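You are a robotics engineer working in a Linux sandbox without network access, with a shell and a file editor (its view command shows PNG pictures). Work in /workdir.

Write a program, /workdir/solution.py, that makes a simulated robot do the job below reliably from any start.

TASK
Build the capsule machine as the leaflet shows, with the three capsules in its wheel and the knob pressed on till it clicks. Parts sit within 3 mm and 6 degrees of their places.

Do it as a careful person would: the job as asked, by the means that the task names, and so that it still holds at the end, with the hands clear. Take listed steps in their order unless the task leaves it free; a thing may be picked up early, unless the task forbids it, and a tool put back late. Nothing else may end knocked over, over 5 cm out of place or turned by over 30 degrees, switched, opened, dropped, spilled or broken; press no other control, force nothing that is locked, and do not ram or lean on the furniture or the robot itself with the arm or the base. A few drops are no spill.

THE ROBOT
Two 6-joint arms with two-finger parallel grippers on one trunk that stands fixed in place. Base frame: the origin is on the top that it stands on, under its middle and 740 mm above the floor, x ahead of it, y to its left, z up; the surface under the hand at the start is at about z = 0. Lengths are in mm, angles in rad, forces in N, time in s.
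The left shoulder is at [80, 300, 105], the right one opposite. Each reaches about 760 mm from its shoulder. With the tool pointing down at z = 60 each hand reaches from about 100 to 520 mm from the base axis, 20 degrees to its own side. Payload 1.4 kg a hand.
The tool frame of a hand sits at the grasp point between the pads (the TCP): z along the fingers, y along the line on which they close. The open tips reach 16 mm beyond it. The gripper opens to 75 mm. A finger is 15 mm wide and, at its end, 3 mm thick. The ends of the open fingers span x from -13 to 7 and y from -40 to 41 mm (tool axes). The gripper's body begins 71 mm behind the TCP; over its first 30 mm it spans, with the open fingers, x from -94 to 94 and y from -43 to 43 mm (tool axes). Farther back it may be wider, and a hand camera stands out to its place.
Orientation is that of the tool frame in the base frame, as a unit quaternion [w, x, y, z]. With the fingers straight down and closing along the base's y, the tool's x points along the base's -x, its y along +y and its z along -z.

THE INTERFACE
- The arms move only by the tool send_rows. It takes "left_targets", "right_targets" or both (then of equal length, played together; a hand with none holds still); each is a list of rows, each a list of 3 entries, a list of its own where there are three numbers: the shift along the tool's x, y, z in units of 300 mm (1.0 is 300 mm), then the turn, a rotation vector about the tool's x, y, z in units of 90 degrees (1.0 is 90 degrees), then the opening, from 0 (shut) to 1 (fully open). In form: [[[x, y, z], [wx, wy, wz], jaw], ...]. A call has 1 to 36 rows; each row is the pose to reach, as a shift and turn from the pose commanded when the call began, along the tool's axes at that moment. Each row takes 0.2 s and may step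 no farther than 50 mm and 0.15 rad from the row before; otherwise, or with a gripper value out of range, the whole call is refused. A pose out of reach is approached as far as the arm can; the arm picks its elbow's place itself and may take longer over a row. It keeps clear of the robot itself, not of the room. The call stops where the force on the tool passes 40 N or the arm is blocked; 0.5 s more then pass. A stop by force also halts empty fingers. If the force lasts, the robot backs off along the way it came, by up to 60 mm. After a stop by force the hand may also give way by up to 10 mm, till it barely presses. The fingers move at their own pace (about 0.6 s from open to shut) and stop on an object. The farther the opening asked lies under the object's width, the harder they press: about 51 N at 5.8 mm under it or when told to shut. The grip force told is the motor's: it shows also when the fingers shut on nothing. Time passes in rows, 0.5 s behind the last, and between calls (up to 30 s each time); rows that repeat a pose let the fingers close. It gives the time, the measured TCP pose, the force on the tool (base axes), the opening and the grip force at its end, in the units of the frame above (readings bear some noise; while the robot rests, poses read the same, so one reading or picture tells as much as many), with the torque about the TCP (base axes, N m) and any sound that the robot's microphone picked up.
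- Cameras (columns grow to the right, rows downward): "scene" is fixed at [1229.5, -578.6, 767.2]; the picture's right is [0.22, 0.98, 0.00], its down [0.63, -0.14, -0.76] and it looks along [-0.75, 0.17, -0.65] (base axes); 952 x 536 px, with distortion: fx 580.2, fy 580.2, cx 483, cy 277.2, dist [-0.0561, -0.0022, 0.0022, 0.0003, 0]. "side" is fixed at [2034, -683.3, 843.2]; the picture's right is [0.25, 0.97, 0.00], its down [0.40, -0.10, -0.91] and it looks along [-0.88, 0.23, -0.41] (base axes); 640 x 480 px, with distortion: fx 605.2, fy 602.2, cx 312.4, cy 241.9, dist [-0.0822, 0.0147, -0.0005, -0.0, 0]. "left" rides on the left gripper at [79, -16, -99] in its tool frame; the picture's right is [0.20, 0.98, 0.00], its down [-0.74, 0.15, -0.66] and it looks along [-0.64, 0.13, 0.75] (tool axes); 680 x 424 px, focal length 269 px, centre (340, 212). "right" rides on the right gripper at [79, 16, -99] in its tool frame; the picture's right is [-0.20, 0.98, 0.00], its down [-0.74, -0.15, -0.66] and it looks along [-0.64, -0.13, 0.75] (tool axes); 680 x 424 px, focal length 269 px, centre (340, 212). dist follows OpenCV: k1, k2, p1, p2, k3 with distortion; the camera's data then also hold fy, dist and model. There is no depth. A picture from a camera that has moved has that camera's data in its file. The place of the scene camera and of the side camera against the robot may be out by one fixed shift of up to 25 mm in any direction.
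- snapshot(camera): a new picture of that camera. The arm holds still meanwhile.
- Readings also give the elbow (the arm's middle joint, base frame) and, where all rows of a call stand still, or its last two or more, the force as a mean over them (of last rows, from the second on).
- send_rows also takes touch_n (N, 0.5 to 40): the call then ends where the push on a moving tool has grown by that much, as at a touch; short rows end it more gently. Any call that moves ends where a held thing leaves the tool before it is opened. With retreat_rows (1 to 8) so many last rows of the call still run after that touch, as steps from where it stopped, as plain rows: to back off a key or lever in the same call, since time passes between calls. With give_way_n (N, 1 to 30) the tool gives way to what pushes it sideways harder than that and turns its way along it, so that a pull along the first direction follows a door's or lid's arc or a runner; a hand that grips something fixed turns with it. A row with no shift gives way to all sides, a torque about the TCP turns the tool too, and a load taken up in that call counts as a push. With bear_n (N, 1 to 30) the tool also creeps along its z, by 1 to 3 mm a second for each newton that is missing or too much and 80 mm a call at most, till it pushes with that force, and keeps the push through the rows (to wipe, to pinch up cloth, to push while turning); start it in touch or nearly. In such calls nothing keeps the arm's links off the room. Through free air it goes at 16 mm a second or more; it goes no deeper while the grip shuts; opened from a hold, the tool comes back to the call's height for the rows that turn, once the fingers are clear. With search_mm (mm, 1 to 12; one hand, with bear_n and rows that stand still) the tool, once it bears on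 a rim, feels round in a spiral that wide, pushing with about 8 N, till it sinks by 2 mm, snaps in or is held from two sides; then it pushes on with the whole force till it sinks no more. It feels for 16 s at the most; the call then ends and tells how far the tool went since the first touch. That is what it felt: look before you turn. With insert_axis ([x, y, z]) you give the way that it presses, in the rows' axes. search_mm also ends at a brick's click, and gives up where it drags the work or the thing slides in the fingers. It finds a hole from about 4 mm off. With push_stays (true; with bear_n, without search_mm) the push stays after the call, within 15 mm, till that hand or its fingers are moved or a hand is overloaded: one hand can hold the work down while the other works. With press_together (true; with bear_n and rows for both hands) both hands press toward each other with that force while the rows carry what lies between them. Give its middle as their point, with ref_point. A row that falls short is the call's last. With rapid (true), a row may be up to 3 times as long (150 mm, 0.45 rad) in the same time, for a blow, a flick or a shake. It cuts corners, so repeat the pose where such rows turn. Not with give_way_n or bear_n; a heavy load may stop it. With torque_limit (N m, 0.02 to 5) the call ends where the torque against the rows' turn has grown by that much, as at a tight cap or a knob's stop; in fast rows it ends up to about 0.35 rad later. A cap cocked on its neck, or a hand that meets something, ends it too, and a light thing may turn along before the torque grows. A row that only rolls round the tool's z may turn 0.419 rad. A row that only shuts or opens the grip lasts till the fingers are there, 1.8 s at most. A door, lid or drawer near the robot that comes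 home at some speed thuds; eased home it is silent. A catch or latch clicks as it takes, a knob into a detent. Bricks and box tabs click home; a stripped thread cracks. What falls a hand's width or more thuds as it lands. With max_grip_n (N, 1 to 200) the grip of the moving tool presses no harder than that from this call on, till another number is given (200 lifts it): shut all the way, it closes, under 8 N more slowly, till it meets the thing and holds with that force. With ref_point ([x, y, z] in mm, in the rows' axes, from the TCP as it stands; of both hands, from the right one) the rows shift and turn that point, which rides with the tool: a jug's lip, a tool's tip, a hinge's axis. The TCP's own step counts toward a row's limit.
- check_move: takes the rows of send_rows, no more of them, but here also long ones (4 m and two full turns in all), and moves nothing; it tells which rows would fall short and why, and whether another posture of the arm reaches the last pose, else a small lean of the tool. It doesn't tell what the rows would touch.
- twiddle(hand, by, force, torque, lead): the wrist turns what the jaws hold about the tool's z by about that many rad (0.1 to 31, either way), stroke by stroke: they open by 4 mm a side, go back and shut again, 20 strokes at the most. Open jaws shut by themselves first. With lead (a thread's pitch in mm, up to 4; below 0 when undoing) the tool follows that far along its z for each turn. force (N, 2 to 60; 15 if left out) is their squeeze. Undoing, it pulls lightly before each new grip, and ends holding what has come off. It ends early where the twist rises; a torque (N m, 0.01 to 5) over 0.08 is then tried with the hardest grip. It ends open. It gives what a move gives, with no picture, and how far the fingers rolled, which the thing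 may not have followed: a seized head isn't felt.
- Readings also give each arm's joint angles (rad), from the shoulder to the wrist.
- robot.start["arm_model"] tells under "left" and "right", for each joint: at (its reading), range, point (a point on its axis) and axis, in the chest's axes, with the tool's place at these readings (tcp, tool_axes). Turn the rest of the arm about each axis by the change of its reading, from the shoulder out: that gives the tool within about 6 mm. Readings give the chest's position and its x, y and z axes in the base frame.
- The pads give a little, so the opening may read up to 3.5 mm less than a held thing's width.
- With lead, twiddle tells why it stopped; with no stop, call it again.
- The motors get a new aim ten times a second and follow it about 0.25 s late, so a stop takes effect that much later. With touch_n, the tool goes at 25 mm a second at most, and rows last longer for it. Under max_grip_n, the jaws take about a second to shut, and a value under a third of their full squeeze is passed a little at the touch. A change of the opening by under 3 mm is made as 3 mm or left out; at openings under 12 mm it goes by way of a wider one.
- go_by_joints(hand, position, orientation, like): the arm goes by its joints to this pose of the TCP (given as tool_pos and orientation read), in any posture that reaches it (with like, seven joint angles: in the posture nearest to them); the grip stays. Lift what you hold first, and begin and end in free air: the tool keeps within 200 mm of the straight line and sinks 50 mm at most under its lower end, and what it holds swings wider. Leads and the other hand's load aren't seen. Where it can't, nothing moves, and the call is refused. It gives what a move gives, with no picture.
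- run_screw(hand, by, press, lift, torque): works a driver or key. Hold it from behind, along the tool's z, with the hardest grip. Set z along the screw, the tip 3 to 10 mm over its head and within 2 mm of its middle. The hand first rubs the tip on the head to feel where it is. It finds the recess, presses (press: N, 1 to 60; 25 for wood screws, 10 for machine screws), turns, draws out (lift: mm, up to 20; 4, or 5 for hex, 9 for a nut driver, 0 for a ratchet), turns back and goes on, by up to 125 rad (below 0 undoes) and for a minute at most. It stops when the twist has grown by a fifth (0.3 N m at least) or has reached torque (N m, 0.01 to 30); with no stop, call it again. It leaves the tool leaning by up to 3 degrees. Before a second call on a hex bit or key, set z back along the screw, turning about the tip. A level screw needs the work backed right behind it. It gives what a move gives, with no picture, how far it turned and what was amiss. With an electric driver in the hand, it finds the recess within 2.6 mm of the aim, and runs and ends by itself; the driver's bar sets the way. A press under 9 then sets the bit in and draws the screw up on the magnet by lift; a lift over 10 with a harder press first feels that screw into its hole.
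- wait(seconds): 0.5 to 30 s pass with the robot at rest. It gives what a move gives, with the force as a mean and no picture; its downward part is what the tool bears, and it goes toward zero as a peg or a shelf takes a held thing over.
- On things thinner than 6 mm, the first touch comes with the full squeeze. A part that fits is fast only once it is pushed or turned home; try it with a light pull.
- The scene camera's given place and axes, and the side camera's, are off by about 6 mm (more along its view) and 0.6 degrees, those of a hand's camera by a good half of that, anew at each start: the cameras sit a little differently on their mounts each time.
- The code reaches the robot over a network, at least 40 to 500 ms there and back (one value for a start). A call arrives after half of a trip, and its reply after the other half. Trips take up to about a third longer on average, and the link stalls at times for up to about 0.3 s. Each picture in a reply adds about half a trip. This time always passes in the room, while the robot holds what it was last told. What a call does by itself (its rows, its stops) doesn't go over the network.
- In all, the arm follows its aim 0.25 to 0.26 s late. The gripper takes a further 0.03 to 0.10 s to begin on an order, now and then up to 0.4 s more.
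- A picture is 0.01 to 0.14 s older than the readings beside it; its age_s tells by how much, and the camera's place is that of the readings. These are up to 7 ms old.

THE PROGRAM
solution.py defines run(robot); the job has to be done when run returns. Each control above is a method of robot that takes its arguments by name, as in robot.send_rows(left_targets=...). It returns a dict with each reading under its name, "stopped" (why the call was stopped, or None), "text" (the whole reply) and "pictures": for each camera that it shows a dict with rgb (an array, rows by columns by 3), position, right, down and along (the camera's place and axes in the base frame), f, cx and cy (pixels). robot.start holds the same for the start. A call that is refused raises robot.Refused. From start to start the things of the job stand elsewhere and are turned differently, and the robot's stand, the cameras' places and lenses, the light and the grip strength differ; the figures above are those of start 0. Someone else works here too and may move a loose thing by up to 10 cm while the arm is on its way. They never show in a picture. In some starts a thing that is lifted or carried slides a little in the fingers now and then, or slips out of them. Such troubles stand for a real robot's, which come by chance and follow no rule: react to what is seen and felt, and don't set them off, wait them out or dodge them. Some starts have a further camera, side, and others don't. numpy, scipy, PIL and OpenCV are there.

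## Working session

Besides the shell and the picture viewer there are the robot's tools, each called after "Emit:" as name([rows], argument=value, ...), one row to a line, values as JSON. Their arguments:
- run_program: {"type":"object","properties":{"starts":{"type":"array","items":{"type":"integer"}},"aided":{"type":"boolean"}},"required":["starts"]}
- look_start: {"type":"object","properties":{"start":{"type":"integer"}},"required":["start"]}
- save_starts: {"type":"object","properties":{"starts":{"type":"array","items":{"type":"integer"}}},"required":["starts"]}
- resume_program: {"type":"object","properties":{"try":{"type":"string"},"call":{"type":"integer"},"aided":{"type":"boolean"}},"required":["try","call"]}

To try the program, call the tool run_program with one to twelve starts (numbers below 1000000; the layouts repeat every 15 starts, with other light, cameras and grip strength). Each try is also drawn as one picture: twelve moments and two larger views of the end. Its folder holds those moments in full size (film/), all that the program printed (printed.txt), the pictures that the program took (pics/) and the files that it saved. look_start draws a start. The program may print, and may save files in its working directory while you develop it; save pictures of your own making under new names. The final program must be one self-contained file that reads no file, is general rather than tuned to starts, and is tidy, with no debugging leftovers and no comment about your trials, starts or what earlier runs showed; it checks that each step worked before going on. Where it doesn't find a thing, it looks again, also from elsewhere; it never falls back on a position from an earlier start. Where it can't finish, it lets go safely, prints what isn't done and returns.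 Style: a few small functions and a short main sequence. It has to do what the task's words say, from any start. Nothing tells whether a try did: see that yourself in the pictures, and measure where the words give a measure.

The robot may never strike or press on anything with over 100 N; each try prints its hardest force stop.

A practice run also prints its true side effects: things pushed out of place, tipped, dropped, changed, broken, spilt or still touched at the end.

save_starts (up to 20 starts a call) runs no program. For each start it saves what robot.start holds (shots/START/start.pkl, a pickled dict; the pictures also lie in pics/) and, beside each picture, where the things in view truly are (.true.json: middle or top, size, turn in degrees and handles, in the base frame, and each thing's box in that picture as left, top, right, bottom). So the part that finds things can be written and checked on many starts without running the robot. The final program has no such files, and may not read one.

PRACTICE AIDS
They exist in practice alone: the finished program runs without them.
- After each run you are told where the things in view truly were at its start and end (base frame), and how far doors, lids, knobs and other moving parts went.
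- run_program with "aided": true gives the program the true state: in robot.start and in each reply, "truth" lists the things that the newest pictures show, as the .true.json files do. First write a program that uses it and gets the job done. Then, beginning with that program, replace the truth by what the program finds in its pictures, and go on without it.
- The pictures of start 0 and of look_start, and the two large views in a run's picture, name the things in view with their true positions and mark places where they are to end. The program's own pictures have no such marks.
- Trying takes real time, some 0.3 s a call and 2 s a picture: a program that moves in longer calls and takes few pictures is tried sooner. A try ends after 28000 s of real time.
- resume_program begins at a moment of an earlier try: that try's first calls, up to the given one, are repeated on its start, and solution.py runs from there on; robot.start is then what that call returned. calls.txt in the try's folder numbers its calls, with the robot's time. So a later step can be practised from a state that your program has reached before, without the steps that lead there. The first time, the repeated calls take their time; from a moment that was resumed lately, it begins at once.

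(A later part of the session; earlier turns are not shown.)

```bash
cd /workdir && cat dev/src/b_shapes.py dev/src/c_belief.py dev/src/i_motion.py
```

```text
# ---------------------------------------------------------------- shapes

def box(x0, x1, y0, y1, z0, z1):
    return mesh((x0, x1), (y0, y1), (z0, z1))


def lathe(profile, x=0, y=0, sides=24):
    angles = np.arange(sides) * 2 * np.pi / sides
    return np.array([[x + r * np.cos(a), y + r * np.sin(a), z] for r, z in profile for a in angles])


def square(profile, x=0, y=0):
    return np.array([[x + a * r, y + b * r, z] for r, z in profile for a, b in CORNERS], float)


def prism(x0, x1, outline):
    return np.array([[x, y, z] for x in (x0, x1) for y, z in outline], float)


class Solid:
    """A convex piece of one colour, less its convex cuts."""

    def __init__(self, colour, corners, *cuts):
        self.colour, self.corners = colour, corners
        self.hulls = [ConvexHull(points) for points in (corners, *cuts)]
        self.planes = [h.equations[np.unique(h.equations.round(4) + 0.0, axis=0, return_index=True)[1]]
                       for h in self.hulls]
        self.middle, self.half = (corners.min(0) + corners.max(0)) / 2, np.ptp(corners, axis=0) / 2
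        self.round = len(corners) > 30

    def edges(self):
        """Rows of point, direction, both face normals and length, along all edges."""
        for hull in self.hulls:
            normals = hull.equations[:, :3]
            for face, k in np.ndindex(len(normals), 3):
                other = hull.neighbors[face, k]
                if other > face and normals[face] @ normals[other] < 0.99995:
                    a, b = hull.points[np.delete(hull.simplices[face], k)]
                    n = max(1, int(norm(b - a) / 1.5))
                    rest = np.r_[unit(b - a), normals[face], normals[other], norm(b - a) / n]
                    yield np.c_[a + np.outer(np.arange(n) + 0.5, b - a) / n, np.tile(rest, (n, 1))]

    def cast(self, origin, rays):
        """Distance along each ray to the surface, and the normal there."""
        spans, rows = [], np.arange(len(rays))
        for planes in self.planes:
            slope = rays @ planes[:, :3].T + 1e-9
            t = -(planes[:, :3] @ origin + planes[:, 3]) / slope
            enter, leave = np.where(slope < 0, t, -1e9), np.where(slope < 0, 1e9, t)
            i, j = enter.argmax(1), leave.argmin(1)
            spans.append((enter[rows, i], leave[rows, j], planes[i, :3], planes[j, :3]))
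        near, far, normal, _ = spans[0]
        for enter, leave, _, inner in spans[1:]:
            cut = (enter <= near) & (near < leave)
            near[cut], normal[cut] = leave[cut], -inner[cut]
        return np.where((0 < near) & (near < far), near, np.inf), normal

    def filling(self):
        points = mesh(*[np.linspace(-h, h, 2 + int(h / 13)) for h in self.half])
        if self.round:
            points[:, :2] /= np.maximum(norm(points[:, :2], axis=1, keepdims=True) / self.half[0], 1)
        return points + self.middle

    def distance(self, points):
        d = np.abs(points - self.middle.astype(np.float32))
        height = d[:, 2] - self.half[2]
        if self.round:
            side = np.hypot(d[:, 0], d[:, 1]) - self.half[0]
        else:
            x, y = d[:, 0] - self.half[0], d[:, 1] - self.half[1]
            side = np.where((x > 0) & (y > 0), np.hypot(x, y), np.maximum(x, y))
        return np.where((side > 0) & (height > 0), np.hypot(side, height), np.maximum(side, height))


class Shape:
    def __init__(self, *solids, obstacle=None):
        self.solids = [Solid(*solid) for solid in solids]
        self.blocks = [Solid(None, corners) for corners in obstacle] if obstacle else self.solids
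        self.rims = [np.vstack(list(solid.edges())) for solid in self.solids]
        self.edges = np.vstack(self.rims)
        self.bounds = Solid(None, box(*np.ravel([[min(s.corners[:, k].min() for s in self.solids),
                                                  max(s.corners[:, k].max() for s in self.solids)]
                                                 for k in range(3)])))
        self.colour = self.solids[0].colour
        self.height = self.bounds.corners[:, 2].max()
        self.radius = norm(self.bounds.half)
        self.skin = np.vstack([block.filling() for block in self.blocks])


PEG, WALL_TOP, PEG_TOP, FLOOR_TOP, TRAY_TOP = 68, 72, 108, 10, 6
DECK_TOP = WALL_TOP + 8
POST_TOP = DECK_TOP + 84
SLOTS = (-75, -25, 25, 75)


def housing_shape():
    walls = [box(s * 79, s * 63.6, -79, 79, 2, WALL_TOP) for s in (-1, 1)]
    walls += [box(s * 79, s * 26.2, -79, -71.3, 2, WALL_TOP) for s in (-1, 1)]
    walls += [box(-79, 79, 71, 79, 2, WALL_TOP), box(-79, 79, -79, 79, 2, FLOOR_TOP)]
    pegs = [square([(3.9, WALL_TOP), (3.9, 104.5), (2.4, PEG_TOP)], a * PEG, b * PEG) for a, b in CORNERS]
    tray = ('teal', box(-34, 34, -139, -79, 2, 11.8), box(-28, 28, -133.5, -82, TRAY_TOP, 11.81))
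    return Shape(*[('teal', w) for w in walls], tray, *[(None, p) for p in pegs])


def plate_holes(outline, thickness):
    return [outline([(4.7, -1), (4.7, thickness + 0.01)], a * PEG, b * PEG) for a, b in CORNERS]


def post_shape():
    corner = np.array([[x, y, z] for gap, z in ((2.4, 0), (2.4, 81.3), (3.6, 84))
                       for x in (gap, 11) for y in (gap, 11)])
    pin = lathe([(3.5, 84), (3.5, 91.4), (1.9, 94)], sides=16)
    grooves = [('shade', carry(about(Z, a), box(-10.9, 10.9, -2.3, 2.3, 0, 81))) for a in QUARTERS[:2]]
    return Shape(('ivory', square([(6.3, 0), (6.3, 84)])), *[('ivory', carry(about(Z, a), corner)) for a in QUARTERS],
                 ('ivory', pin), *grooves, obstacle=[square([(11, 0), (11, 84)]), pin])


def wheel_shape():
    rim = (lathe([(55.3, 0), (55.3, 21)], sides=40), lathe([(52, -1), (52, 21.01)], sides=40))
    spokes = [carry(about(Z, a + np.pi / 4), box(-53, 53, -1.7, 1.7, 0, 21)) for a in QUARTERS[:2]]
    hub, shaft = lathe([(16, 0), (16, 25)]), lathe([(7.9, 25), (7.9, 115), (5.7, 118)])
    return Shape(('purple', *rim), *[('purple', s) for s in (*spokes, hub, shaft)],
                 obstacle=[rim[0], hub, shaft])


def ramp_shape():
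    sides = [prism(s * 22, s * 19.2, [(-34, 0), (-34, 25.4), (34, 39.5), (34, 0)]) for s in (-1, 1)]
    floor = [prism(-22, 22, [(y, 0), (y, z), (-13, 15.5), (-13, 0)]) for y, z in ((-34, 7.4), (34, 23.3))]
    return Shape(*[('orange', s) for s in sides + floor])


def cup_shape():
    walls = [box(s * 27, s * 24.2, -24, 24, 0, 28) for s in (-1, 1)]
    walls += [box(-27, 27, -24, -21.2, 0, 28), box(-27, 27, 21.2, 24, 0, 9), box(-27, 27, -24, 24, 0, 2.5)]
    return Shape(*[('yellow', w) for w in walls])


def finger_shape(side):
    levels = [(6.5, -5.2, 14.5, 3.1), (9.8, -24.4, -12.4, 4.9), (14.1, -52.1, -58.2, 19.7), (14, -94, -68, 19.7)]
    return Shape(*[('dark', np.array([[x, side * y, z] for x0, x1, z, t in levels[i:i + 2]
                                      for x in (x0, x1) for y in (0, t)])) for i in range(3)])


def leaflet_shape():
    face = prism(-210, 210, [(0, 0), (150, 261), (151, 260.5), (1, 0)])
    steps = [box(-214, 214, 152 * k, 300 - 135 * k, 0, 264 * k + 22) for k in np.arange(12) / 12]
    return Shape(('snow', face), obstacle=steps)


SHAPES = dict(
    housing=housing_shape(), cup=cup_shape(), ramp=ramp_shape(), wheel=wheel_shape(), post=post_shape(),
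    deck=Shape(('blue', box(-79, 79, -79, 79, 0, 8), box(-18.8, 18.8, -52.4, -15.5, -1, 8.01), *plate_holes(square, 8)),
               ('blue', lathe([(11.7, 8), (11.7, 25.5), (11, 28)]))),
    lid=Shape(('yellow', box(-79, 79, -79, 79, 0, 7), lathe([(8.9, -1), (8.9, 7.01)]), *plate_holes(lathe, 7)),
              ('yellow', lathe([(15.8, 7), (15.8, 17)]), lathe([(8.9, 6), (8.9, 17.01)]))),
    knob=Shape(('red', lathe([(19.2, 0), (19.2, 20)]))),
    capsule=Shape(('white', lathe([(16 * np.sin(a), 15 - 16 * np.cos(a)) for a in np.linspace(0.35, 3, 12)]))),
    pane=Shape(('glass', box(-61, 61, -1.5, 1.5, 0, 83))),
    rack=Shape(('board', box(-75, 75, -92, 92, 0, 18), *[box(-62.5, 62.5, y - 2.5, y + 2.5, 10, 18.01) for y in SLOTS])),
    leaflet=leaflet_shape(),
    mast=Shape((None, lathe([(50, 0), (50, 40)])), (None, lathe([(45, 40), (28, 70), (24, 100)])),
               (None, lathe([(18, 100), (18, 900)]))),
    foot=Shape((None, box(-37, 37, -102, 102, -105, -83)), (None, lathe([(45, -105), (45, -15)]))),
    palm=Shape(('dark', box(-94, 14, -58, 58, -100, -67))))
FINGERS = [finger_shape(1), finger_shape(-1)]


# ---------------------------------------------------------------- what is known, and how well

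class Belief:
    """The joint covariance of the errors of all frames."""

    def __init__(self):
        self.cov, self.frames = np.zeros((0, 0)), []

    def enrol(self, frame, size):
        n = len(self.cov)
        self.cov = np.pad(self.cov, (0, size))
        self.frames.append(frame)
        return slice(n, n + size)

    def doubt(self, a, b):
        """Covariance of the pose of b as seen from a, in the axes of b."""
        H = b.jacobian_from(a)
        return H @ self.cov @ H.T

    def observe(self, a, b, seen, information, pull):
        """Take in that b lies at `seen` from a; `pull` is the gradient that is left at that pose."""
        soften = inv(np.eye(6) + information @ np.diag(spread(0.25, 0.15) ** 2))
        information, pull, moved = soften @ information, soften @ pull, np.zeros(len(self.cov))
        for _ in range(2):
            H = b.jacobian_from(a)
            gain = self.cov @ H.T @ inv(np.eye(6) + information @ H @ self.cov @ H.T)
            step = gain @ (information @ (twist(inv(b.seen_from(a)) @ seen) + H @ moved) + pull) - moved
            for frame in self.frames:
                frame.correct(step[frame.slot])
            moved += step
        self.cov -= gain @ information @ (H @ self.cov)
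        self.cov = (self.cov + self.cov.T) / 2


class Frame:
    """An uncertain pose, relative to a parent frame or to the table."""

    def __init__(self, belief, parent=None, local=np.eye(4), sigma=np.zeros(6)):
        self.belief, self.slot = belief, belief.enrol(self, len(sigma))
        self.put(parent, local, sigma)

    def put(self, parent, local, sigma):
        self.parent, self.local = parent, local
        self.belief.cov[self.slot] = self.belief.cov[:, self.slot] = 0
        self.loosen(sigma)

    def loosen(self, sigma):
        self.belief.cov[self.slot, self.slot] += np.diag(sigma ** 2)

    def attach(self, parent):
        """Change the parent, keeping the pose and all that is known about it."""
        H, cov = self.jacobian_from(parent), self.belief.cov
        self.parent, self.local = parent, self.seen_from(parent)
        cov[self.slot] = H @ cov
        cov[:, self.slot] = cov @ H.T

    def correct(self, step):
        self.local = self.local @ untwist(step)

    @property
    def world(self):
        return self.parent.world @ self.local if self.parent else self.local

    def seen_from(self, other):
        return inv(other.world) @ self.world if other else self.world

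    def basis(self):
        return np.eye(6)

    def jacobian_from(self, other):
        J = np.zeros((6, len(self.belief.cov)))
        if self.parent:
            J = adjoint(inv(self.local)) @ self.parent.jacobian_from(None)
        J[:, self.slot] += self.basis()
        return J - adjoint(other.seen_from(self)) @ other.jacobian_from(None) if other else J


class Body(Frame):
    def __init__(self, belief, kind, shape=None):
        super().__init__(belief)
        self.kind, self.shape = kind, shape or SHAPES[kind]
        self.found, self.seat = False, None
        self.free = np.array([1] * 3 + [kind != 'capsule'] * 2 + [kind not in ('capsule', 'knob')])

    @property
    def known(self):
        return self.found and getattr(self.parent, 'known', True)

    def turn(self, symmetry):
        """Go over to other axes in which the body looks the same."""
        A, cov = adjoint(inv(symmetry)), self.belief.cov
        self.local, cov[self.slot] = self.local @ symmetry, A @ cov[self.slot]
        cov[:, self.slot] = cov[:, self.slot] @ A.T

    def rest(self, T, shift, turn):
        """Take the body to stand on the table near T."""
        upright = about(Z, np.arctan2(T[1, 0], T[0, 0]), T[:3, 3] * [1, 1, 0])
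        self.put(None, upright, self.free * spread([shift, shift, 0], [0, 0, turn]))
        self.found = True


# ---------------------------------------------------------------- moving and looking

PARK = dict(right=np.array([-0.8, -0.3, 1.0, 1.2, 0, 0]), left=np.array([0.2, -0.3, 1.3, 1.2, 0, 0]))


def between(A, B):
    """Poses along the straight line from A to B."""
    step = twist(inv(A) @ B)
    count = 2 + int(norm(step[:3]) / 3 + norm(step[3:]) / 0.03)
    return A @ untwist(np.outer(np.linspace(0, 1, count), step))


def reachable(path, margin):
    """The first stretch of a path, as far as the joints keep within their ranges."""
    return path[np.cumprod(slack(path) > margin) > 0]


def paced(commands, step):
    """Rows along a path of joint angles, at most `step` mm apart and slower at both ends."""
    moves = norm(np.diff(chain(commands)[:, 6, :3, 3], axis=0), axis=1)
    effort = np.r_[0, np.cumsum(np.maximum(moves / step, np.abs(np.diff(commands, axis=0)).sum(1) / 0.13) + 1e-9)]
    count = int(effort[-1]) + 1
    speeds = np.r_[0.5, np.ones(count), 0.6, 0.3, 0.1] if count > 5 else np.ones(count)
    marks = np.cumsum(speeds) / speeds.sum() * effort[-1]
    return np.stack([np.interp(marks, effort, column) for column in commands.T], 1)


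class Rig:
    """Drives the soft arms to where they truly should be, and takes the pictures."""

    def __init__(self, robot):
        self.robot, self.scene = robot, Scene(robot.start)
        for arm in self.scene.arms.values():
            self.anchor(arm)

    def call(self, tool, **arguments):
        try:
            reply = getattr(self.robot, tool)(**arguments)
        except self.robot.Refused as refusal:
            raise Trouble(f'{tool} was refused: {refusal}') from refusal
        for arm in self.scene.arms.values():
            arm.read(reply)
        return reply

    def anchor(self, arm):
        """Command the pose that the arm is in, so that rows have a known origin."""
        q, s = arm.q + arm.sag, arm.side
        T = arm.home @ chain(q)[6]
        arm.command, arm.way = q, np.zeros(6)
        with contextlib.suppress(Trouble):
            self.call('go_by_joints', hand=arm.hand, position=T[:3, 3].tolist(),
                      orientation=np.roll(Rotation.from_matrix(T[:3, :3]).as_quat(), 1).tolist(),
                      like=[float(a) for a in (s * q[0], q[1], 0, q[2], q[3], s * q[4] + np.pi / 2, s * q[5])])

    def play(self, arm, commands, step=30, **options):
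        """Run through commanded joint angles; tell what was said on the way."""
        commands, text = paced(np.vstack([arm.command, commands]), step), ''
        for part in np.array_split(commands, 1 + len(commands) // 25):
            moves = twist(inv(chain(arm.command)[6]) @ chain(part)[:, 6]) / np.repeat([300, np.pi / 2], 3)
            rows = [[move[:3].tolist(), move[3:].tolist(), arm.jaw / 75] for move in moves]
            reply = self.call('send_rows', **{arm.hand + '_targets': rows}, **options)
            arm.command, text = part[-1], text + reply['text']
            if reply['stopped']:
                self.anchor(arm)
                raise Trouble(f'the {arm.hand} arm was stopped: {reply["stopped"]}')
        return text

    def follow(self, arm, path, step=30, free=True, push=0):
        """Bring the joints along a path, through free air or in touch with something."""
        if slack(path).min() < -0.02:
            raise Trouble(f'out of reach for the {arm.hand} arm')
        start = arm.q
        text = self.play(arm, arm.commands(path, push), step)
        if free and norm(twist(inv(arm.tool.world) @ arm.links(path[-1])[6]) / spread(22, 7)) > 1:
            self.anchor(arm)
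            raise Trouble(f'the {arm.hand} arm is held up')
        if free:
            arm.learn(start, path[-1])
        return text

    def lift_clear(self, arm):
        """Go straight up till the hand and its load are out from between other things."""
        heights = np.arange(0, 140, 5)
        column = reachable(arm.solve(up(heights) @ arm.tool.world), min(0.03, slack(arm.q) - 0.005))
        if len(column):
            gap = clearance(self.scene, arm, column, skip=[self.scene.other(arm)], load=arm.held)
            if gap[0] < 4 and gap.max() > gap[0] + 2:
                self.rise(arm, heights[(gap > min(12, gap.max() - 1)).argmax()] + 5)

    def travel(self, arm, q, insist=True):
        """Go to a posture by a clear way; the other arm makes room if it must."""
        arm.claims = []
        if np.abs(q - arm.q).max() > 0.02:
            self.lift_clear(arm)
            try:
                path = route(self.scene, arm, q)
            except Trouble:
                if not insist:
                    raise
                self.park(self.scene.other(arm))
                path = route(self.scene, arm, q)
            self.follow(arm, path, 36)

    def approach(self, arm, T, height):
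        """Go to a pose in the clear above T, at least this high if possible, and keep the space down to T free."""
        scene, other = self.scene, self.scene.other(arm)
        column = reachable(arm.solve(up(np.arange(0, height + 80, 4)) @ T), 0.03)
        if len(column) < 2:
            raise Trouble(f'out of reach for the {arm.hand} arm')
        gap = clearance(scene, arm, column, skip=[other], load=arm.held)
        clear = (gap > min(13, gap.max() - 2)) & (np.arange(len(column)) >= min(height / 4, len(column) - 1))
        ends = column[[0, clear.argmax() if clear.any() else -1]]
        other.claims = []
        if (clearance(scene, arm, ends, load=arm.held) < np.minimum(
                clearance(scene, arm, ends, skip=[other], load=arm.held), 12)).any():
            self.park(other)
        self.travel(arm, ends[1])
        arm.claims = list(ends)

    def glide(self, arm, T, step=12, free=True):
        self.follow(arm, arm.solve(between(arm.tool.world, T)), step, free)

    def settle(self, arm, T, tolerance=0.6):
        for _ in range(5):
            off = twist(inv(arm.tool.world) @ T)
            if norm(off * [1, 1, 1, 50, 50, 50]) < tolerance:
                break
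            self.glide(arm, T)

    def rise(self, arm, height):
        """Go straight up, as far as the arm can."""
        path = reachable(arm.solve(between(arm.tool.world, up(height) @ arm.tool.world)), min(0.03, slack(arm.q) - 0.005))
        if len(path) > 1:
            self.follow(arm, path, 10, free=False)

    def jaws(self, arm, opening, **options):
        """Work the fingers while the joints are at ease."""
        if arm.way.any():
            arm.way, arm.extra = np.zeros((2, 6))
            self.play(arm, arm.q + arm.sag)
        arm.jaw = opening
        self.play(arm, arm.command, **options)

    def look(self, camera, skip=()):
        """A new view, pinned down by the things in it."""
        scene = self.scene
        view = scene.new_view(camera, self.robot.snapshot(camera=camera)['pictures'][camera])
        if camera in scene.arms and not scene.arms[camera].held:
            scene.fit_fingers(view, scene.arms[camera])
        scene.settle_view(view, skip)
        return view

    def sees(self, camera, body):
        return self.scene.fit(self.look(camera, [body]), body)

    def aim(self, arm, target, distance, rise, heading=None):
        """Bring an arm's camera to bear on a point; give its name, or the fixed camera's if it cannot be done."""
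        self.lift_clear(arm)
        try:
            path = route(self.scene, arm, viewpoint(self.scene, arm, target, distance, rise * DEG, heading))
        except Trouble:
            return 'scene'
        arm.claims = []
        self.follow(arm, path, 36)
        return arm.hand

    def park(self, arm):
        self.travel(arm, PARK[arm.hand], insist=False)
```

```bash
cd /workdir && cat dev/src/g_plan.py dev/src/f_scene.py
```

```text
# ---------------------------------------------------------------- keeping clear

FAR = 40


def gaps(points, radii, things):
    """The gap between each ball and the nearest of the things, up to FAR."""
    gap = np.full(len(points), FAR, np.float32)
    for shape, T in things:
        corners = carry(T, shape.bounds.corners)
        near = np.arange(len(points))
        for k in (2, 0, 1):
            off = np.abs(points[near, k] - corners[:, k].mean()) - radii[near]
            near = near[off < np.ptp(corners[:, k]) / 2 + FAR]
        local = carry(inv(T).astype(np.float32), points[near])
        gap[near] = np.minimum(gap[near], np.min([b.distance(local) for b in shape.blocks], 0) - radii[near])
    return gap


def clearance(scene, arm, q, opening=None, skip=(), load=None, floor=0):
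    """The least gap between the arm at these readings, with its load, and everything around it."""
    links = arm.links(q.reshape(-1, 6))
    centres, radii = arm.outline(links, opening, load)
    radii = radii + np.select([np.arange(len(radii)) < n for n in (LINKS, LINKS + len(PALM_BALLS))], [8, 3])
    upper = carry(inv(links[:, 1]), centres[:, LINKS:]) - 132 * Z
    upper[..., 2] = np.maximum(np.abs(upper[..., 2]) - 132, 0)
    least = np.minimum((norm(upper, axis=2) - radii[LINKS:]).min(1) - 40,
                       (centres[:, LINKS:, 2] - radii[LINKS:]).min(1) - floor)
    centres, radii = centres[:, 3:], radii[3:]
    points, sizes = centres.reshape(-1, 3).astype(np.float32), np.tile(radii, len(links)).astype(np.float32)
    things = [(b.shape, b.world) for b in scene.known() if b not in skip and b is not arm.held]
    gap = gaps(points, sizes, things + [(SHAPES['foot'], a.foot.local) for a in scene.arms.values()])
    gap = np.minimum(gap, (points - TABLE[:3, 3]) @ TABLE[:3, 1] + TABLE_HALF[1] - 75 - sizes)
    other = scene.other(arm)
    for posture in [] if other in skip else [other.q, *other.claims]:
        others, reach = other.outline(other.links(posture))
        near = np.nonzero(((points > others.min(0) - 130) & (points < others.max(0) + 130)).all(1))[0]
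        gap[near] = np.minimum(gap[near], (cdist(points[near], others[::2]) - reach[::2]).min(1) - sizes[near] - 15)
    return np.minimum(least, gap.reshape(len(links), -1).min(1)).reshape(q.shape[:-1])


def curve(start, bends, goal, count):
    """Points along cubic curves, one for each pair of control points."""
    t = np.linspace(0, 1, count)[:, None]
    return ((1 - t) ** 3 * start + 3 * t * (1 - t) ** 2 * bends[..., :1, :]
            + 3 * t ** 2 * (1 - t) * bends[..., 1:, :] + t ** 3 * goal)


def route(scene, arm, goal):
    """Joint angles along a way to the goal that stays clear of everything."""
    def gap(q):
        return clearance(scene, arm, q, load=arm.held, floor=scene.unseen_height())

    def shortfall(path):
        tips = chain(path)[..., 6, :3, 3]
        wanted = [end + 0.4 * norm(tips - tips[:, k, None], axis=2) for end, k in zip(ends, (0, -1))]
        gaps_along = gap(path)
        beyond = np.maximum(np.minimum(0.05, slack(path[:, [0, -1]]).min()) - slack(path), 0) * 300
        return (np.maximum(np.minimum(np.minimum(*wanted), 30) - gaps_along, 0) + beyond,
                np.maximum(np.minimum(ends.min() - 2, 10) - gaps_along, 0) + beyond)

    def cost(bends):
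        path = curve(arm.q, bends, goal, 26)
        tight, hit = shortfall(path)
        length = norm(np.diff(path, axis=1) * [1.5, 1.5, 1.2, 0.7, 0.6, 0.4], axis=2).sum(1)
        heights = chain(path)[..., 6, 2, 3]
        lofty = np.maximum(heights - np.linspace(heights[:, 0], heights[:, -1], 26, axis=1), 0).mean(1)
        return (tight.max(1) + 2 * tight.mean(1) + 5 * hit.max(1) + 4 * (length - norm(goal - arm.q))
                + lofty / (8 if arm.held else 30))

    ends = gap(np.array([arm.q, goal]))
    straight = np.linspace(arm.q, goal, 4)[None, 1:3]
    for wide in (0.3, 0.6, 1):
        raised = straight - RANDOM.exponential(wide, (16, 2, 6)) * [0, 0.7, 0.5, 0.3, 0, 0]
        bends = straight if cost(straight)[0] < 4 else np.vstack([straight, raised])
        path = curve(arm.q, evolve(cost, bends, wide, int(6 + 14 * wide), 20, enough=9), goal, 80)
        if shortfall(path[None])[1].max() < 1:
            return path
    raise Trouble(f'no clear way for the {arm.hand} arm')


def viewpoint(scene, arm, target, distance, rise, heading=None):
    """Joint angles at which the arm's camera sees the target from about this distance and elevation."""
    yaw, tip, roll, far, nod = RANDOM.uniform(-1, 1, (5, 6000))
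    eyes = (about(Z, yaw * np.pi, target) @ about(Y, np.pi / 2 + rise + 0.6 * tip) @ about(Z, roll * np.pi)
            @ up(-distance * 1.8 ** far) @ about(X, 0.15 * nod - 0.3))
    q = arm.solve(eyes @ inv(arm.eye.local))
    cost = np.abs(far) + 0.7 * np.abs(tip) + 0.1 * norm(q - arm.q, axis=1) + 0.3 * np.abs(q[:, 4])
    if heading is not None:
        cost += 1 - np.cos(yaw * np.pi - heading)
    best = np.argsort(cost + 100 * (slack(q) < 0.1))[:min(300, (slack(q) >= 0.1).sum())]
    if len(best):
        gap = clearance(scene, arm, q[best], load=arm.held, floor=scene.unseen_height())
        centres, radii = scene.other(arm).outline()
        sight = np.linspace(eyes[best, :3, 3], target, 12)[:-3].reshape(-1, 3)
        hidden = (cdist(sight, centres) < radii + 15).any(1).reshape(-1, len(best)).any(0)
        k = (cost[best] + hidden + (FAR - gap) / 25 + 100 * (gap < 20)).argmin()
        if gap[k] >= 20:
            return q[best[k]]
    raise Trouble(f'no place to look from for the {arm.hand} arm')


# ---------------------------------------------------------------- grips

ALL_ROUND = np.arange(24) * 15 * DEG
Pinch = namedtuple('Pinch', 'xs zs pad yaws width opening force weight', defaults=[200, 0.3])
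PINCHES = dict(
    cup=Pinch([0], [21], 8, QUARTERS[1::2], 54, 73, 25),
    ramp=Pinch([0], [20], 6, QUARTERS[1::2], 44, 64),
    deck=Pinch([0], [19], 6, ALL_ROUND, 23.4, 50, weight=1.7),
    wheel=Pinch([0], [104, 90], 0, ALL_ROUND, 15.8, 45, weight=0.6),
    capsule=Pinch([0], [14.5], 9, ALL_ROUND, 32, 56, 20),
    post=Pinch([0], [66, 54, 42], 0, QUARTERS, 22, 44),
    pane=Pinch([0, -20, 20, -40, 40], [66, 54, 42, 30], 0, QUARTERS[::2], 3, 22),
    lid=Pinch([0], [14], 8.5, ALL_ROUND, 31.6, 54, weight=1.9),
    knob=Pinch([0], [13], 8, ALL_ROUND, 38.4, 62))
Seat = namedtuple('Seat', 'kind frame place entry drops', defaults=[(0,)])
Plan = namedtuple('Plan', 'merit arm body grip seat goal')


def symmetries(kind):
    return about(Z, np.arange(0, 360, PERIOD.get(kind, 360) or 15) * DEG)


@functools.cache
def grips(kind):
    """Poses of the tool that can hold a thing, in the thing's frame, and their merits."""
    pinch = PINCHES[kind]
    x, z, yaw, tilt = mesh(pinch.xs, pinch.zs, pinch.yaws, np.arange(-88, 89, 8) * DEG).T
    raised = 2 * np.abs(np.sin(2 * tilt)) * (kind == 'lid')
    tools = about(Z, yaw, np.c_[x, 0 * x, z + raised]) @ about(Y, np.pi - tilt) @ up(-pinch.pad)
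    hand = hand_balls(pinch.opening, 1)
    points = carry(tools, hand[:, :3]).reshape(-1, 3)
    gap = gaps(points, np.tile(hand[:, 3] + 6 * (hand[:, 2] < -60), len(tools)), [(SHAPES[kind], np.eye(4))])
    free = gap.reshape(len(tools), -1).min(1) > 0
    return tools[free], (-3 * tilt ** 2 - 0.04 * (pinch.zs[0] - z) - 0.08 * np.abs(x))[free]


def stand_off(shape, T, grip):
    """How far the open hand must rise from a grip to be clear above a thing that lies at T."""
    return carry(T, shape.bounds.corners)[:, 2].max() - (T @ grip)[..., 2, 3] + 28


def ease(scene, arm, body, tools, rise, opening):
    """How freely the arm holds a thing at these poses of the tool and rises from them; -inf if it cannot."""
    flat = tools.reshape(-1, 4, 4)
    _, first, back = np.unique(flat.reshape(-1, 16).round(2) + 0.0, axis=0, return_index=True, return_inverse=True)
    heights = np.outer(np.broadcast_to(rise, tools.shape[:-2]).ravel()[first], [0, 0.4, 1])
    q = arm.solve(up(heights) @ flat[first, None])
    room, gap = slack(q).min(1), np.zeros(len(q))
    if (room > 0.06).any():
        gap[room > 0.06] = clearance(scene, arm, q[room > 0.06], opening, [body, scene.other(arm)], floor=-10).min(1)
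    merit = 40 * np.minimum(room, 0.25) + 1.2 * np.minimum(gap, 14) - 2 * np.abs(q[:, 0, 4]) - 2 * (arm.side < 0)
    merit -= 12 * np.maximum(0.95 - q[..., 2].min(1), 0) + 1.5 * np.maximum(8 - gap, 0)
    return np.where(gap > 2, merit, -np.inf)[back.ravel()].reshape(tools.shape[:-2])


def takes(scene, arm, body, T):
    """The merit of each grip for taking up a thing that lies at T."""
    tools, merit = grips(body.kind)
    return merit + ease(scene, arm, body, T @ tools, stand_off(body.shape, T, tools), PINCHES[body.kind].opening)


def puts(scene, arm, body, seat, tools):
    """For each grip: the merit of putting a thing on a seat, and the thing's pose there at which it is let go."""
    goals = seat.place @ up(np.array(seat.drops))[:, None] @ symmetries(body.kind)
    rise = np.maximum(seat.entry + 6 - np.array(seat.drops), 24)[:, None]
    merit = ease(scene, arm, body, seat.frame.world @ goals @ tools[:, None, None], rise, PINCHES[body.kind].width + 8)
    merit = (merit - 0.25 * np.array(seat.drops)[:, None]).reshape(len(tools), -1)
    return merit.max(1), goals.reshape(-1, 4, 4)[merit.argmax(1)]


def best_plan(arm, body, seat, tools, take, put):
    k = (take + put[0]).argmax()
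    return Plan(take[k] + put[0][k], arm, body, tools[k], seat, put[1][k])


def free_spots(scene, body):
    """Seats on which a thing can be put down for a while."""
    if body.kind == 'pane':
        slots = [pose((0, y, 10)) for y in SLOTS]
        return [Seat('pane', scene.rack, T, 9) for T in slots if all(
            norm((scene.rack.world @ T - p.world)[:3, 3]) > 20 for p in scene.all('pane'))]
    spots = carry(TABLE, mesh(np.arange(-430, 510, 25), np.arange(-120, 300 - body.shape.bounds.half[0], 25), [0]))
    spots = spots[norm(spots, axis=1) > 220]
    things = [(b.shape, b.world) for b in scene.known() if b is not body]
    room = gaps(spots + 5 * Z, np.full(len(spots), body.shape.radius), things)
    cost = np.abs(norm(spots - [60, -300, 0], axis=1) - 400) + 0.15 * norm(spots - body.world[:3, 3], axis=1)
    cost, seats = np.where(room > 0, cost - 4 * room, np.inf), []
    while len(seats) < 4 and np.isfinite(cost.min()):
        seats.append(spots[cost.argmin()])
        cost[norm(spots - seats[-1], axis=1) < 90] = np.inf
    yaws = [0] if len(PINCHES[body.kind].yaws) > 4 else np.arange(0, PERIOD.get(body.kind, 360), 30) * DEG
    return [Seat(body.kind, scene.table, about(Z, yaw, spot), 10) for spot in seats for yaw in yaws]


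def plan_move(scene, bodies, seats):
    """The next move toward filling the seats: to the hardest of them, or to a spot for a new grip."""
    arms, tools = list(scene.arms.values()), grips(seats[0].kind)[0]
    onward = [(arm, seat, puts(scene, arm, bodies[0], seat, tools)) for arm in arms for seat in seats]
    holders = [arm for arm in arms if arm.held]
    if holders:
        starts = [(arm, arm.held, inv(arm.held.local)[None], np.full(1, 30)) for arm in holders]
        plans = [best_plan(arm, body, seat, grip, take, puts(scene, arm, body, seat, grip))
                 for arm, body, grip, take in starts for seat in seats]
    else:
        starts = [(arm, body, tools, takes(scene, arm, body, body.world)) for arm in arms for body in bodies]
        plans = [best_plan(arm, body, seat, tools, take, put)
                 for arm, body, _, take in starts for same, seat, put in onward if same is arm]
    each = [max((p for p in plans if p.seat is seat), key=lambda p: p.merit) for seat in seats]
    direct = min(each, key=lambda p: (p.merit < 24, abs(p.merit - 24)))
    if direct.merit >= 24:
        return direct
    plans = [direct]
    arm, body, grip, take = max(starts, key=lambda start: start[3].max())
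    for spot in free_spots(scene, body):
        first = best_plan(arm, body, spot, grip, take, puts(scene, arm, body, spot, grip))
        if first.merit > 0:
            again = {a: takes(scene, a, body, spot.frame.world @ spot.place) for a in arms}
            second = max((again[a] + put[0]).max() for a, _, put in onward)
            plans.append(first._replace(merit=min(first.merit, second - 10) + 0.1 * first.merit - 4))
    best = max(plans, key=lambda p: p.merit)
    if not np.isfinite(best.merit):
        raise Trouble(f'no grip brings the {body.kind} to its place')
    return best


# ---------------------------------------------------------------- the things on the table

TABLE, TABLE_HALF = about(Z, -44.5 * DEG, (295, -334, 0)), np.array([660, 365])
COUNTS = dict(mast=1, housing=1, deck=1, wheel=1, lid=1, leaflet=1, ramp=1, knob=1, cup=1, capsule=3, rack=1, post=4, pane=4)
PERIOD = dict(lid=90, wheel=90, post=90, rack=180, pane=180, knob=0, capsule=0)
LOOK_ALIKES = {kind: about(Z, yaws) for kind, yaws in dict(
    housing=QUARTERS, deck=QUARTERS, cup=QUARTERS, ramp=QUARTERS[::2], post=QUARTERS[:3] / 3, wheel=QUARTERS / 4).items()}
LOOK_ALIKES['rack'] = pose(mesh([0], [-50, 0, 50], [0]))
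GOOD = 0.5


def table_grid(step, margin=0):
    half = TABLE_HALF - margin
    spots = carry(TABLE, mesh(np.arange(-half[0], half[0], step), np.arange(-half[1], half[1], step), [0]))
    return spots[(spots[:, 0] > -170) & (norm(spots - [60, -300, 0], axis=1) < 900)]


def probes(group, colour, step):
    """Points of a group of shapes that show a colour."""
    pieces = [(solid, rim, T) for shape, T in group for solid, rim in zip(shape.solids, shape.rims)
              if solid.colour == colour]
    sizes = np.cumsum([np.sort(solid.half)[1:].prod() for solid, _, _ in pieces])
    inside = []
    for k in RANDOM.permutation(np.searchsorted(sizes, np.linspace(0, sizes[-1], 62)[1:-1])):
        solid, rim, T = pieces[k]
        point = rim[RANDOM.integers(len(rim)), :3]
        inset = step * (0.4 if len(solid.hulls) > 1 else RANDOM.uniform(0.1, 2))
        inside.append(carry(T, point + (solid.middle - point) * min(1, inset / norm(solid.middle - point)))[0])
    return np.array(inside)


class Scene:
    """All things, both arms and the latest views."""

    def __init__(self, start):
        self.belief = belief = Belief()
        self.arms = {hand: Arm(belief, hand) for hand in ('right', 'left')}
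        self.bodies = [Body(belief, kind) for kind, count in COUNTS.items() for _ in range(count)]
        self.housing, self.rack = self.all('housing')[0], self.all('rack')[0]
        self.table = Frame(belief)
        self.all('mast')[0].rest(pose(), 8, 0)
        for pane, y in zip(self.all('pane'), SLOTS):
            pane.put(self.rack, pose((0, y, 10)), spread([0.8, 0.4, 0.1], [1, 0.1, 0.3]))
            pane.found = True
        self.cameras = dict(scene=Frame(belief, None, camera_pose(start['pictures']['scene']), spread(14, 0.6)))
        for hand, arm in self.arms.items():
            arm.read(start)
            mount = inv(tool_reading(start, hand)) @ camera_pose(start['pictures'][hand])
            arm.eye.put(arm.tool, mount, spread(3, 0.35))
            self.cameras[hand] = arm.eye
        self.levels = {camera: [] for camera in self.cameras}
        self.views, self.spare = [], [Frame(belief) for _ in range(8)]

    def all(self, kind):
        return [b for b in self.bodies if b.kind == kind]

    def known(self):
        return [b for b in self.bodies if b.known]

    def other(self, arm):
        return self.arms['left' if arm.hand == 'right' else 'right']

    def unseen_height(self):
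        """How high things may stand that have not been found yet."""
        return max([b.shape.height for b in self.bodies if not b.known], default=0)

    def group(self, body):
        return [body] + [b for b in self.bodies if b.found and b.parent is body]

    def new_view(self, camera, picture):
        frame = self.spare.pop() if self.spare else self.views.pop(0).frame
        frame.put(self.cameras[camera], np.eye(4), np.zeros(6))
        frame.attach(None)
        self.views.append(View(picture, frame, self.arms.values(), self.levels[camera]))
        return self.views[-1]

    def match(self, view, body, shift=np.zeros(6)):
        group = self.group(body)
        others = view.hands + [(b.shape, b.seen_from(view.frame)) for b in self.known() if b not in group]
        return Match(view, [(b.shape, b.seen_from(body)) for b in group], others,
                     body.seen_from(view.frame), self.belief.doubt(view.frame, body) + np.diag(shift ** 2))

    def fit(self, view, body):
        """Refine a thing's pose from a view; None if too little of it shows, else whether it is there."""
        match = self.match(view, body)
        if match.count >= 20 and (match.quality < 0.62 or match.surprise > 4.5):
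            shift = body.free * (spread(5, 6) if body.parent else spread([8, 8, 0], [0, 0, 6]))
            again = self.match(view, body, shift)
            if again.count > 0.7 * match.count and again.score > max(match.score + 0.08, 0.62):
                body.loosen(shift)
                match = again
        if match.quality > GOOD:
            self.belief.observe(view.frame, body, match.pose, match.information, match.pull)
        return None if match.count < 20 else match.quality > GOOD

    def fit_fingers(self, view, arm):
        first, second = arm.fingers
        group = [(first.shape, np.eye(4)), (second.shape, second.seen_from(first))]
        palm = [(SHAPES['palm'], arm.tool.seen_from(view.frame))]
        match = Match(view, group, palm, first.seen_from(arm.eye), self.belief.doubt(arm.eye, first))
        if match.quality > 0.3:
            self.belief.observe(arm.eye, first, match.pose, match.information, match.pull)
        view.hands = [(shape, first.seen_from(arm.eye) @ T) for shape, T in group] + palm + [
            entry for entry in view.hands if norm(entry[1][:3, 3]) > 160]

    def prominence(self, view, body):
        """About how many pixels across a thing shows."""
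        corners = carry(body.seen_from(view.frame), body.shape.edges[::len(body.shape.edges) // 30, :3])
        return view.shows(corners).mean() ** 2 * body.shape.radius * view.focal[0] / norm(corners, axis=1).mean()

    def settle_view(self, view, skip=(), count=2):
        """Pin a view down by the largest things in it."""
        marks = [b for b in self.known() if b.parent is None and b.shape.colour in HUES and b not in skip]
        for body in sorted(marks, key=lambda b: -self.prominence(view, b))[:count + 2]:
            if count and self.prominence(view, body) > 8 and self.fit(view, body):
                count -= 1

    def evidence(self, view, body, colour):
        """+1 where a view shows the colour, -1 where it does not, 0 where something known is in the way."""
        tone = view.tone.copy()
        if colour == 'ivory':
            tone[..., 2] /= cv2.medianBlur(np.clip(100 * tone[..., 2], 60, 255).astype(np.uint8), 51) / 100
        image = (2 * likeness(tone, colour) - 1).astype(np.float32)
        if colour == 'ivory':
            image = cv2.dilate(image, np.ones((3, 3)))
        things = [(b.shape, b.seen_from(view.frame)) for b in self.known() if b.kind not in ('pane', 'rack')]
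        hulls = [carry(T, s.corners) for shape, T in things + view.hands for s in shape.blocks]
        hulls += [ball[:3] + lathe([(ball[3], 0)], sides=12) for ball in view.balls]
        mask = np.zeros(image.shape, np.uint8)
        for points in hulls:
            if points[:, 2].min() > 5:
                pixels = np.clip(np.rint(view.project(points)), -3000, 3000).astype(np.int32)
                cv2.fillConvexPoly(mask, cv2.convexHull(pixels), 1)
        image[cv2.dilate(mask, np.ones((3, 3), np.uint8)) > 0] = 0
        if colour not in HUES and body.kind != 'leaflet':
            T, pixels = inv(TABLE) @ view.frame.world, mesh(*map(np.arange, view.size[::-1]))[:, ::-1]
            rays = np.c_[(pixels - view.centre) / view.focal, np.ones(len(pixels))] @ T[:3, :3].T
            hits = T[:2, 3] + rays[:, :2] * T[2, 3] / np.maximum(-rays[:, 2:], 1e-3)
            image *= (np.abs(hits) < TABLE_HALF - 10).all(1).reshape(image.shape)
        return cv2.GaussianBlur(image, (0, 0), 1)

    def candidates(self, body, views):
        """The likeliest poses of a thing anywhere on the table."""
        colour = 'glass' if body is self.rack else body.shape.colour
        width = body.shape.bounds.half[0]
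        step = np.clip(width / 6, 5, 24)
        inside = probes([(b.shape, b.seen_from(body)) for b in self.group(body)], colour, step)
        if body.kind == 'post':
            inside[:, 2] = 84
        around = lathe([(1.6 * width + 8, inside[:, 2].mean())], sides=12)
        images = [self.evidence(view, body, 'snow' if body.kind == 'capsule' else colour) for view in views]
        if body.kind in ('leaflet', 'post'):
            images = [cv2.morphologyEx(image, cv2.MORPH_CLOSE, np.ones((int(4 + width / 8),) * 2)) for image in images]

        def seen(points):
            for view, image in zip(views, images):
                local = carry(inv(view.frame.world), points)
                yield sample(image, view.project(local)) * view.shows(local), unit(local)

        def cost(places, count=60):
            poses, votes = about(Z, places[:, 2], places * [1, 1, 0]), []
            rings = seen(carry(poses, around)) if width < 30 else [(np.zeros((1, 1)), None)] * len(views)
            for (shown, rays), (ring, _) in zip(seen(carry(poses, inside[:count])), rings):
                rays = rays - rays.mean(1, keepdims=True)
                size = norm(np.cross(rays[:, 1:], rays[:, :-1]), axis=2).mean(1) ** 0.25
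                votes.append(size * (np.maximum(shown.mean(1), -0.4) - 2 * np.maximum((ring > 0).mean(1) - 0.35, 0)))
            return 0.7 * np.max(votes, 0) - np.sum(votes, 0)

        spots = table_grid(step)
        things = [(b.shape, b.world) for b in self.known()]
        spots = spots[gaps(spots + 5 * Z, np.full(len(spots), 0.7 * body.shape.bounds.half[:2].min()), things) > 0]
        spots = spots[np.max([e.max(1) for e, _ in seen(spots[:, None] + inside[:4 if width < 30 else 16])], 0) > 0]
        yaws = np.arange(0, PERIOD.get(body.kind, 360) or 1, np.clip(1200 / width, 10, 90)) * DEG
        places = (spots[:, None] + np.outer(yaws, Z)).reshape(-1, 3)
        if len(places):
            costs = np.concatenate([cost(part, 20) for part in np.array_split(places, 1 + len(places) // 3000)])
            places = places[np.argsort(costs)[:1500]]
        for _ in range(5):
            if len(places):
                best = evolve(cost, places, [step, step, 0.2], 8, 64)
                places = places[norm(places[:, :2] - best[:2], axis=1) > min(width + 8, 40)]
                if cost(best[None])[0] < 0:
                    yield about(Z, best[2], best * [1, 1, 0])

    def best_match(self, view, body, poses, sigma):
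        matches = []
        for T in poses:
            body.put(None, T, sigma)
            matches.append(self.match(view, body))
        enough = np.clip(self.prominence(view, body), 20, 80)
        return max([m for m in matches if m.count >= enough and m.score > GOOD], key=lambda m: m.score, default=None)

    def accept(self, body, match):
        """Take a thing to stand on the table where a match has found it."""
        body.rest(match.view.frame.world @ match.pose, 40, 20)
        self.belief.observe(match.view.frame, body, match.pose, match.information, match.pull)

    def find(self, body, views):
        """Search the whole table for a thing."""
        body.found = False
        reach = np.clip(body.shape.bounds.half[0] / 10, 4, 15)
        sigma = body.free * spread([reach, reach, 1.5], [0.4, 0.4, 8])
        for T in self.candidates(body, views):
            body.put(None, T, sigma)
            ranked = sorted(views, key=lambda v: -self.prominence(v, body))[:3]
            alikes = T @ LOOK_ALIKES.get(body.kind, up([0]))
            matches = [m for m in (self.best_match(view, body, alikes, sigma) for view in ranked) if m]
            if sum(m.score for m in matches) > 0.64 + 0.1 * len(matches[1:]):
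                best = max(matches, key=lambda m: m.score + 0.1 * np.log(self.prominence(m.view, body) + 1))
                self.accept(body, best)
                for match in matches:
                    if match is not best:
                        self.fit(match.view, body)
                return True
        return False

    def review(self, view, body):
        """Fit a thing on the table afresh in a close view, in case it has shifted or was mistaken."""
        sigma = body.free * spread([5, 5, 0], [0, 0, 8])
        match = self.best_match(view, body, body.world @ LOOK_ALIKES.get(body.kind, up([0])), sigma)
        if match:
            self.accept(body, match)
        return bool(match)

    def follow_up(self, view, body):
        """Make sure that a loose thing is where it was, else look for it in this view."""
        if self.fit(view, body) is False:
            last = body.world
            if not self.find(body, [view]):
                body.rest(last, 3, 3)


def tool_reading(reply, hand):
    return pose(reply[hand + '_tool_pos'],
                Rotation.from_quat(np.roll(reply[hand + '_orientation'], -1)).as_rotvec())
```

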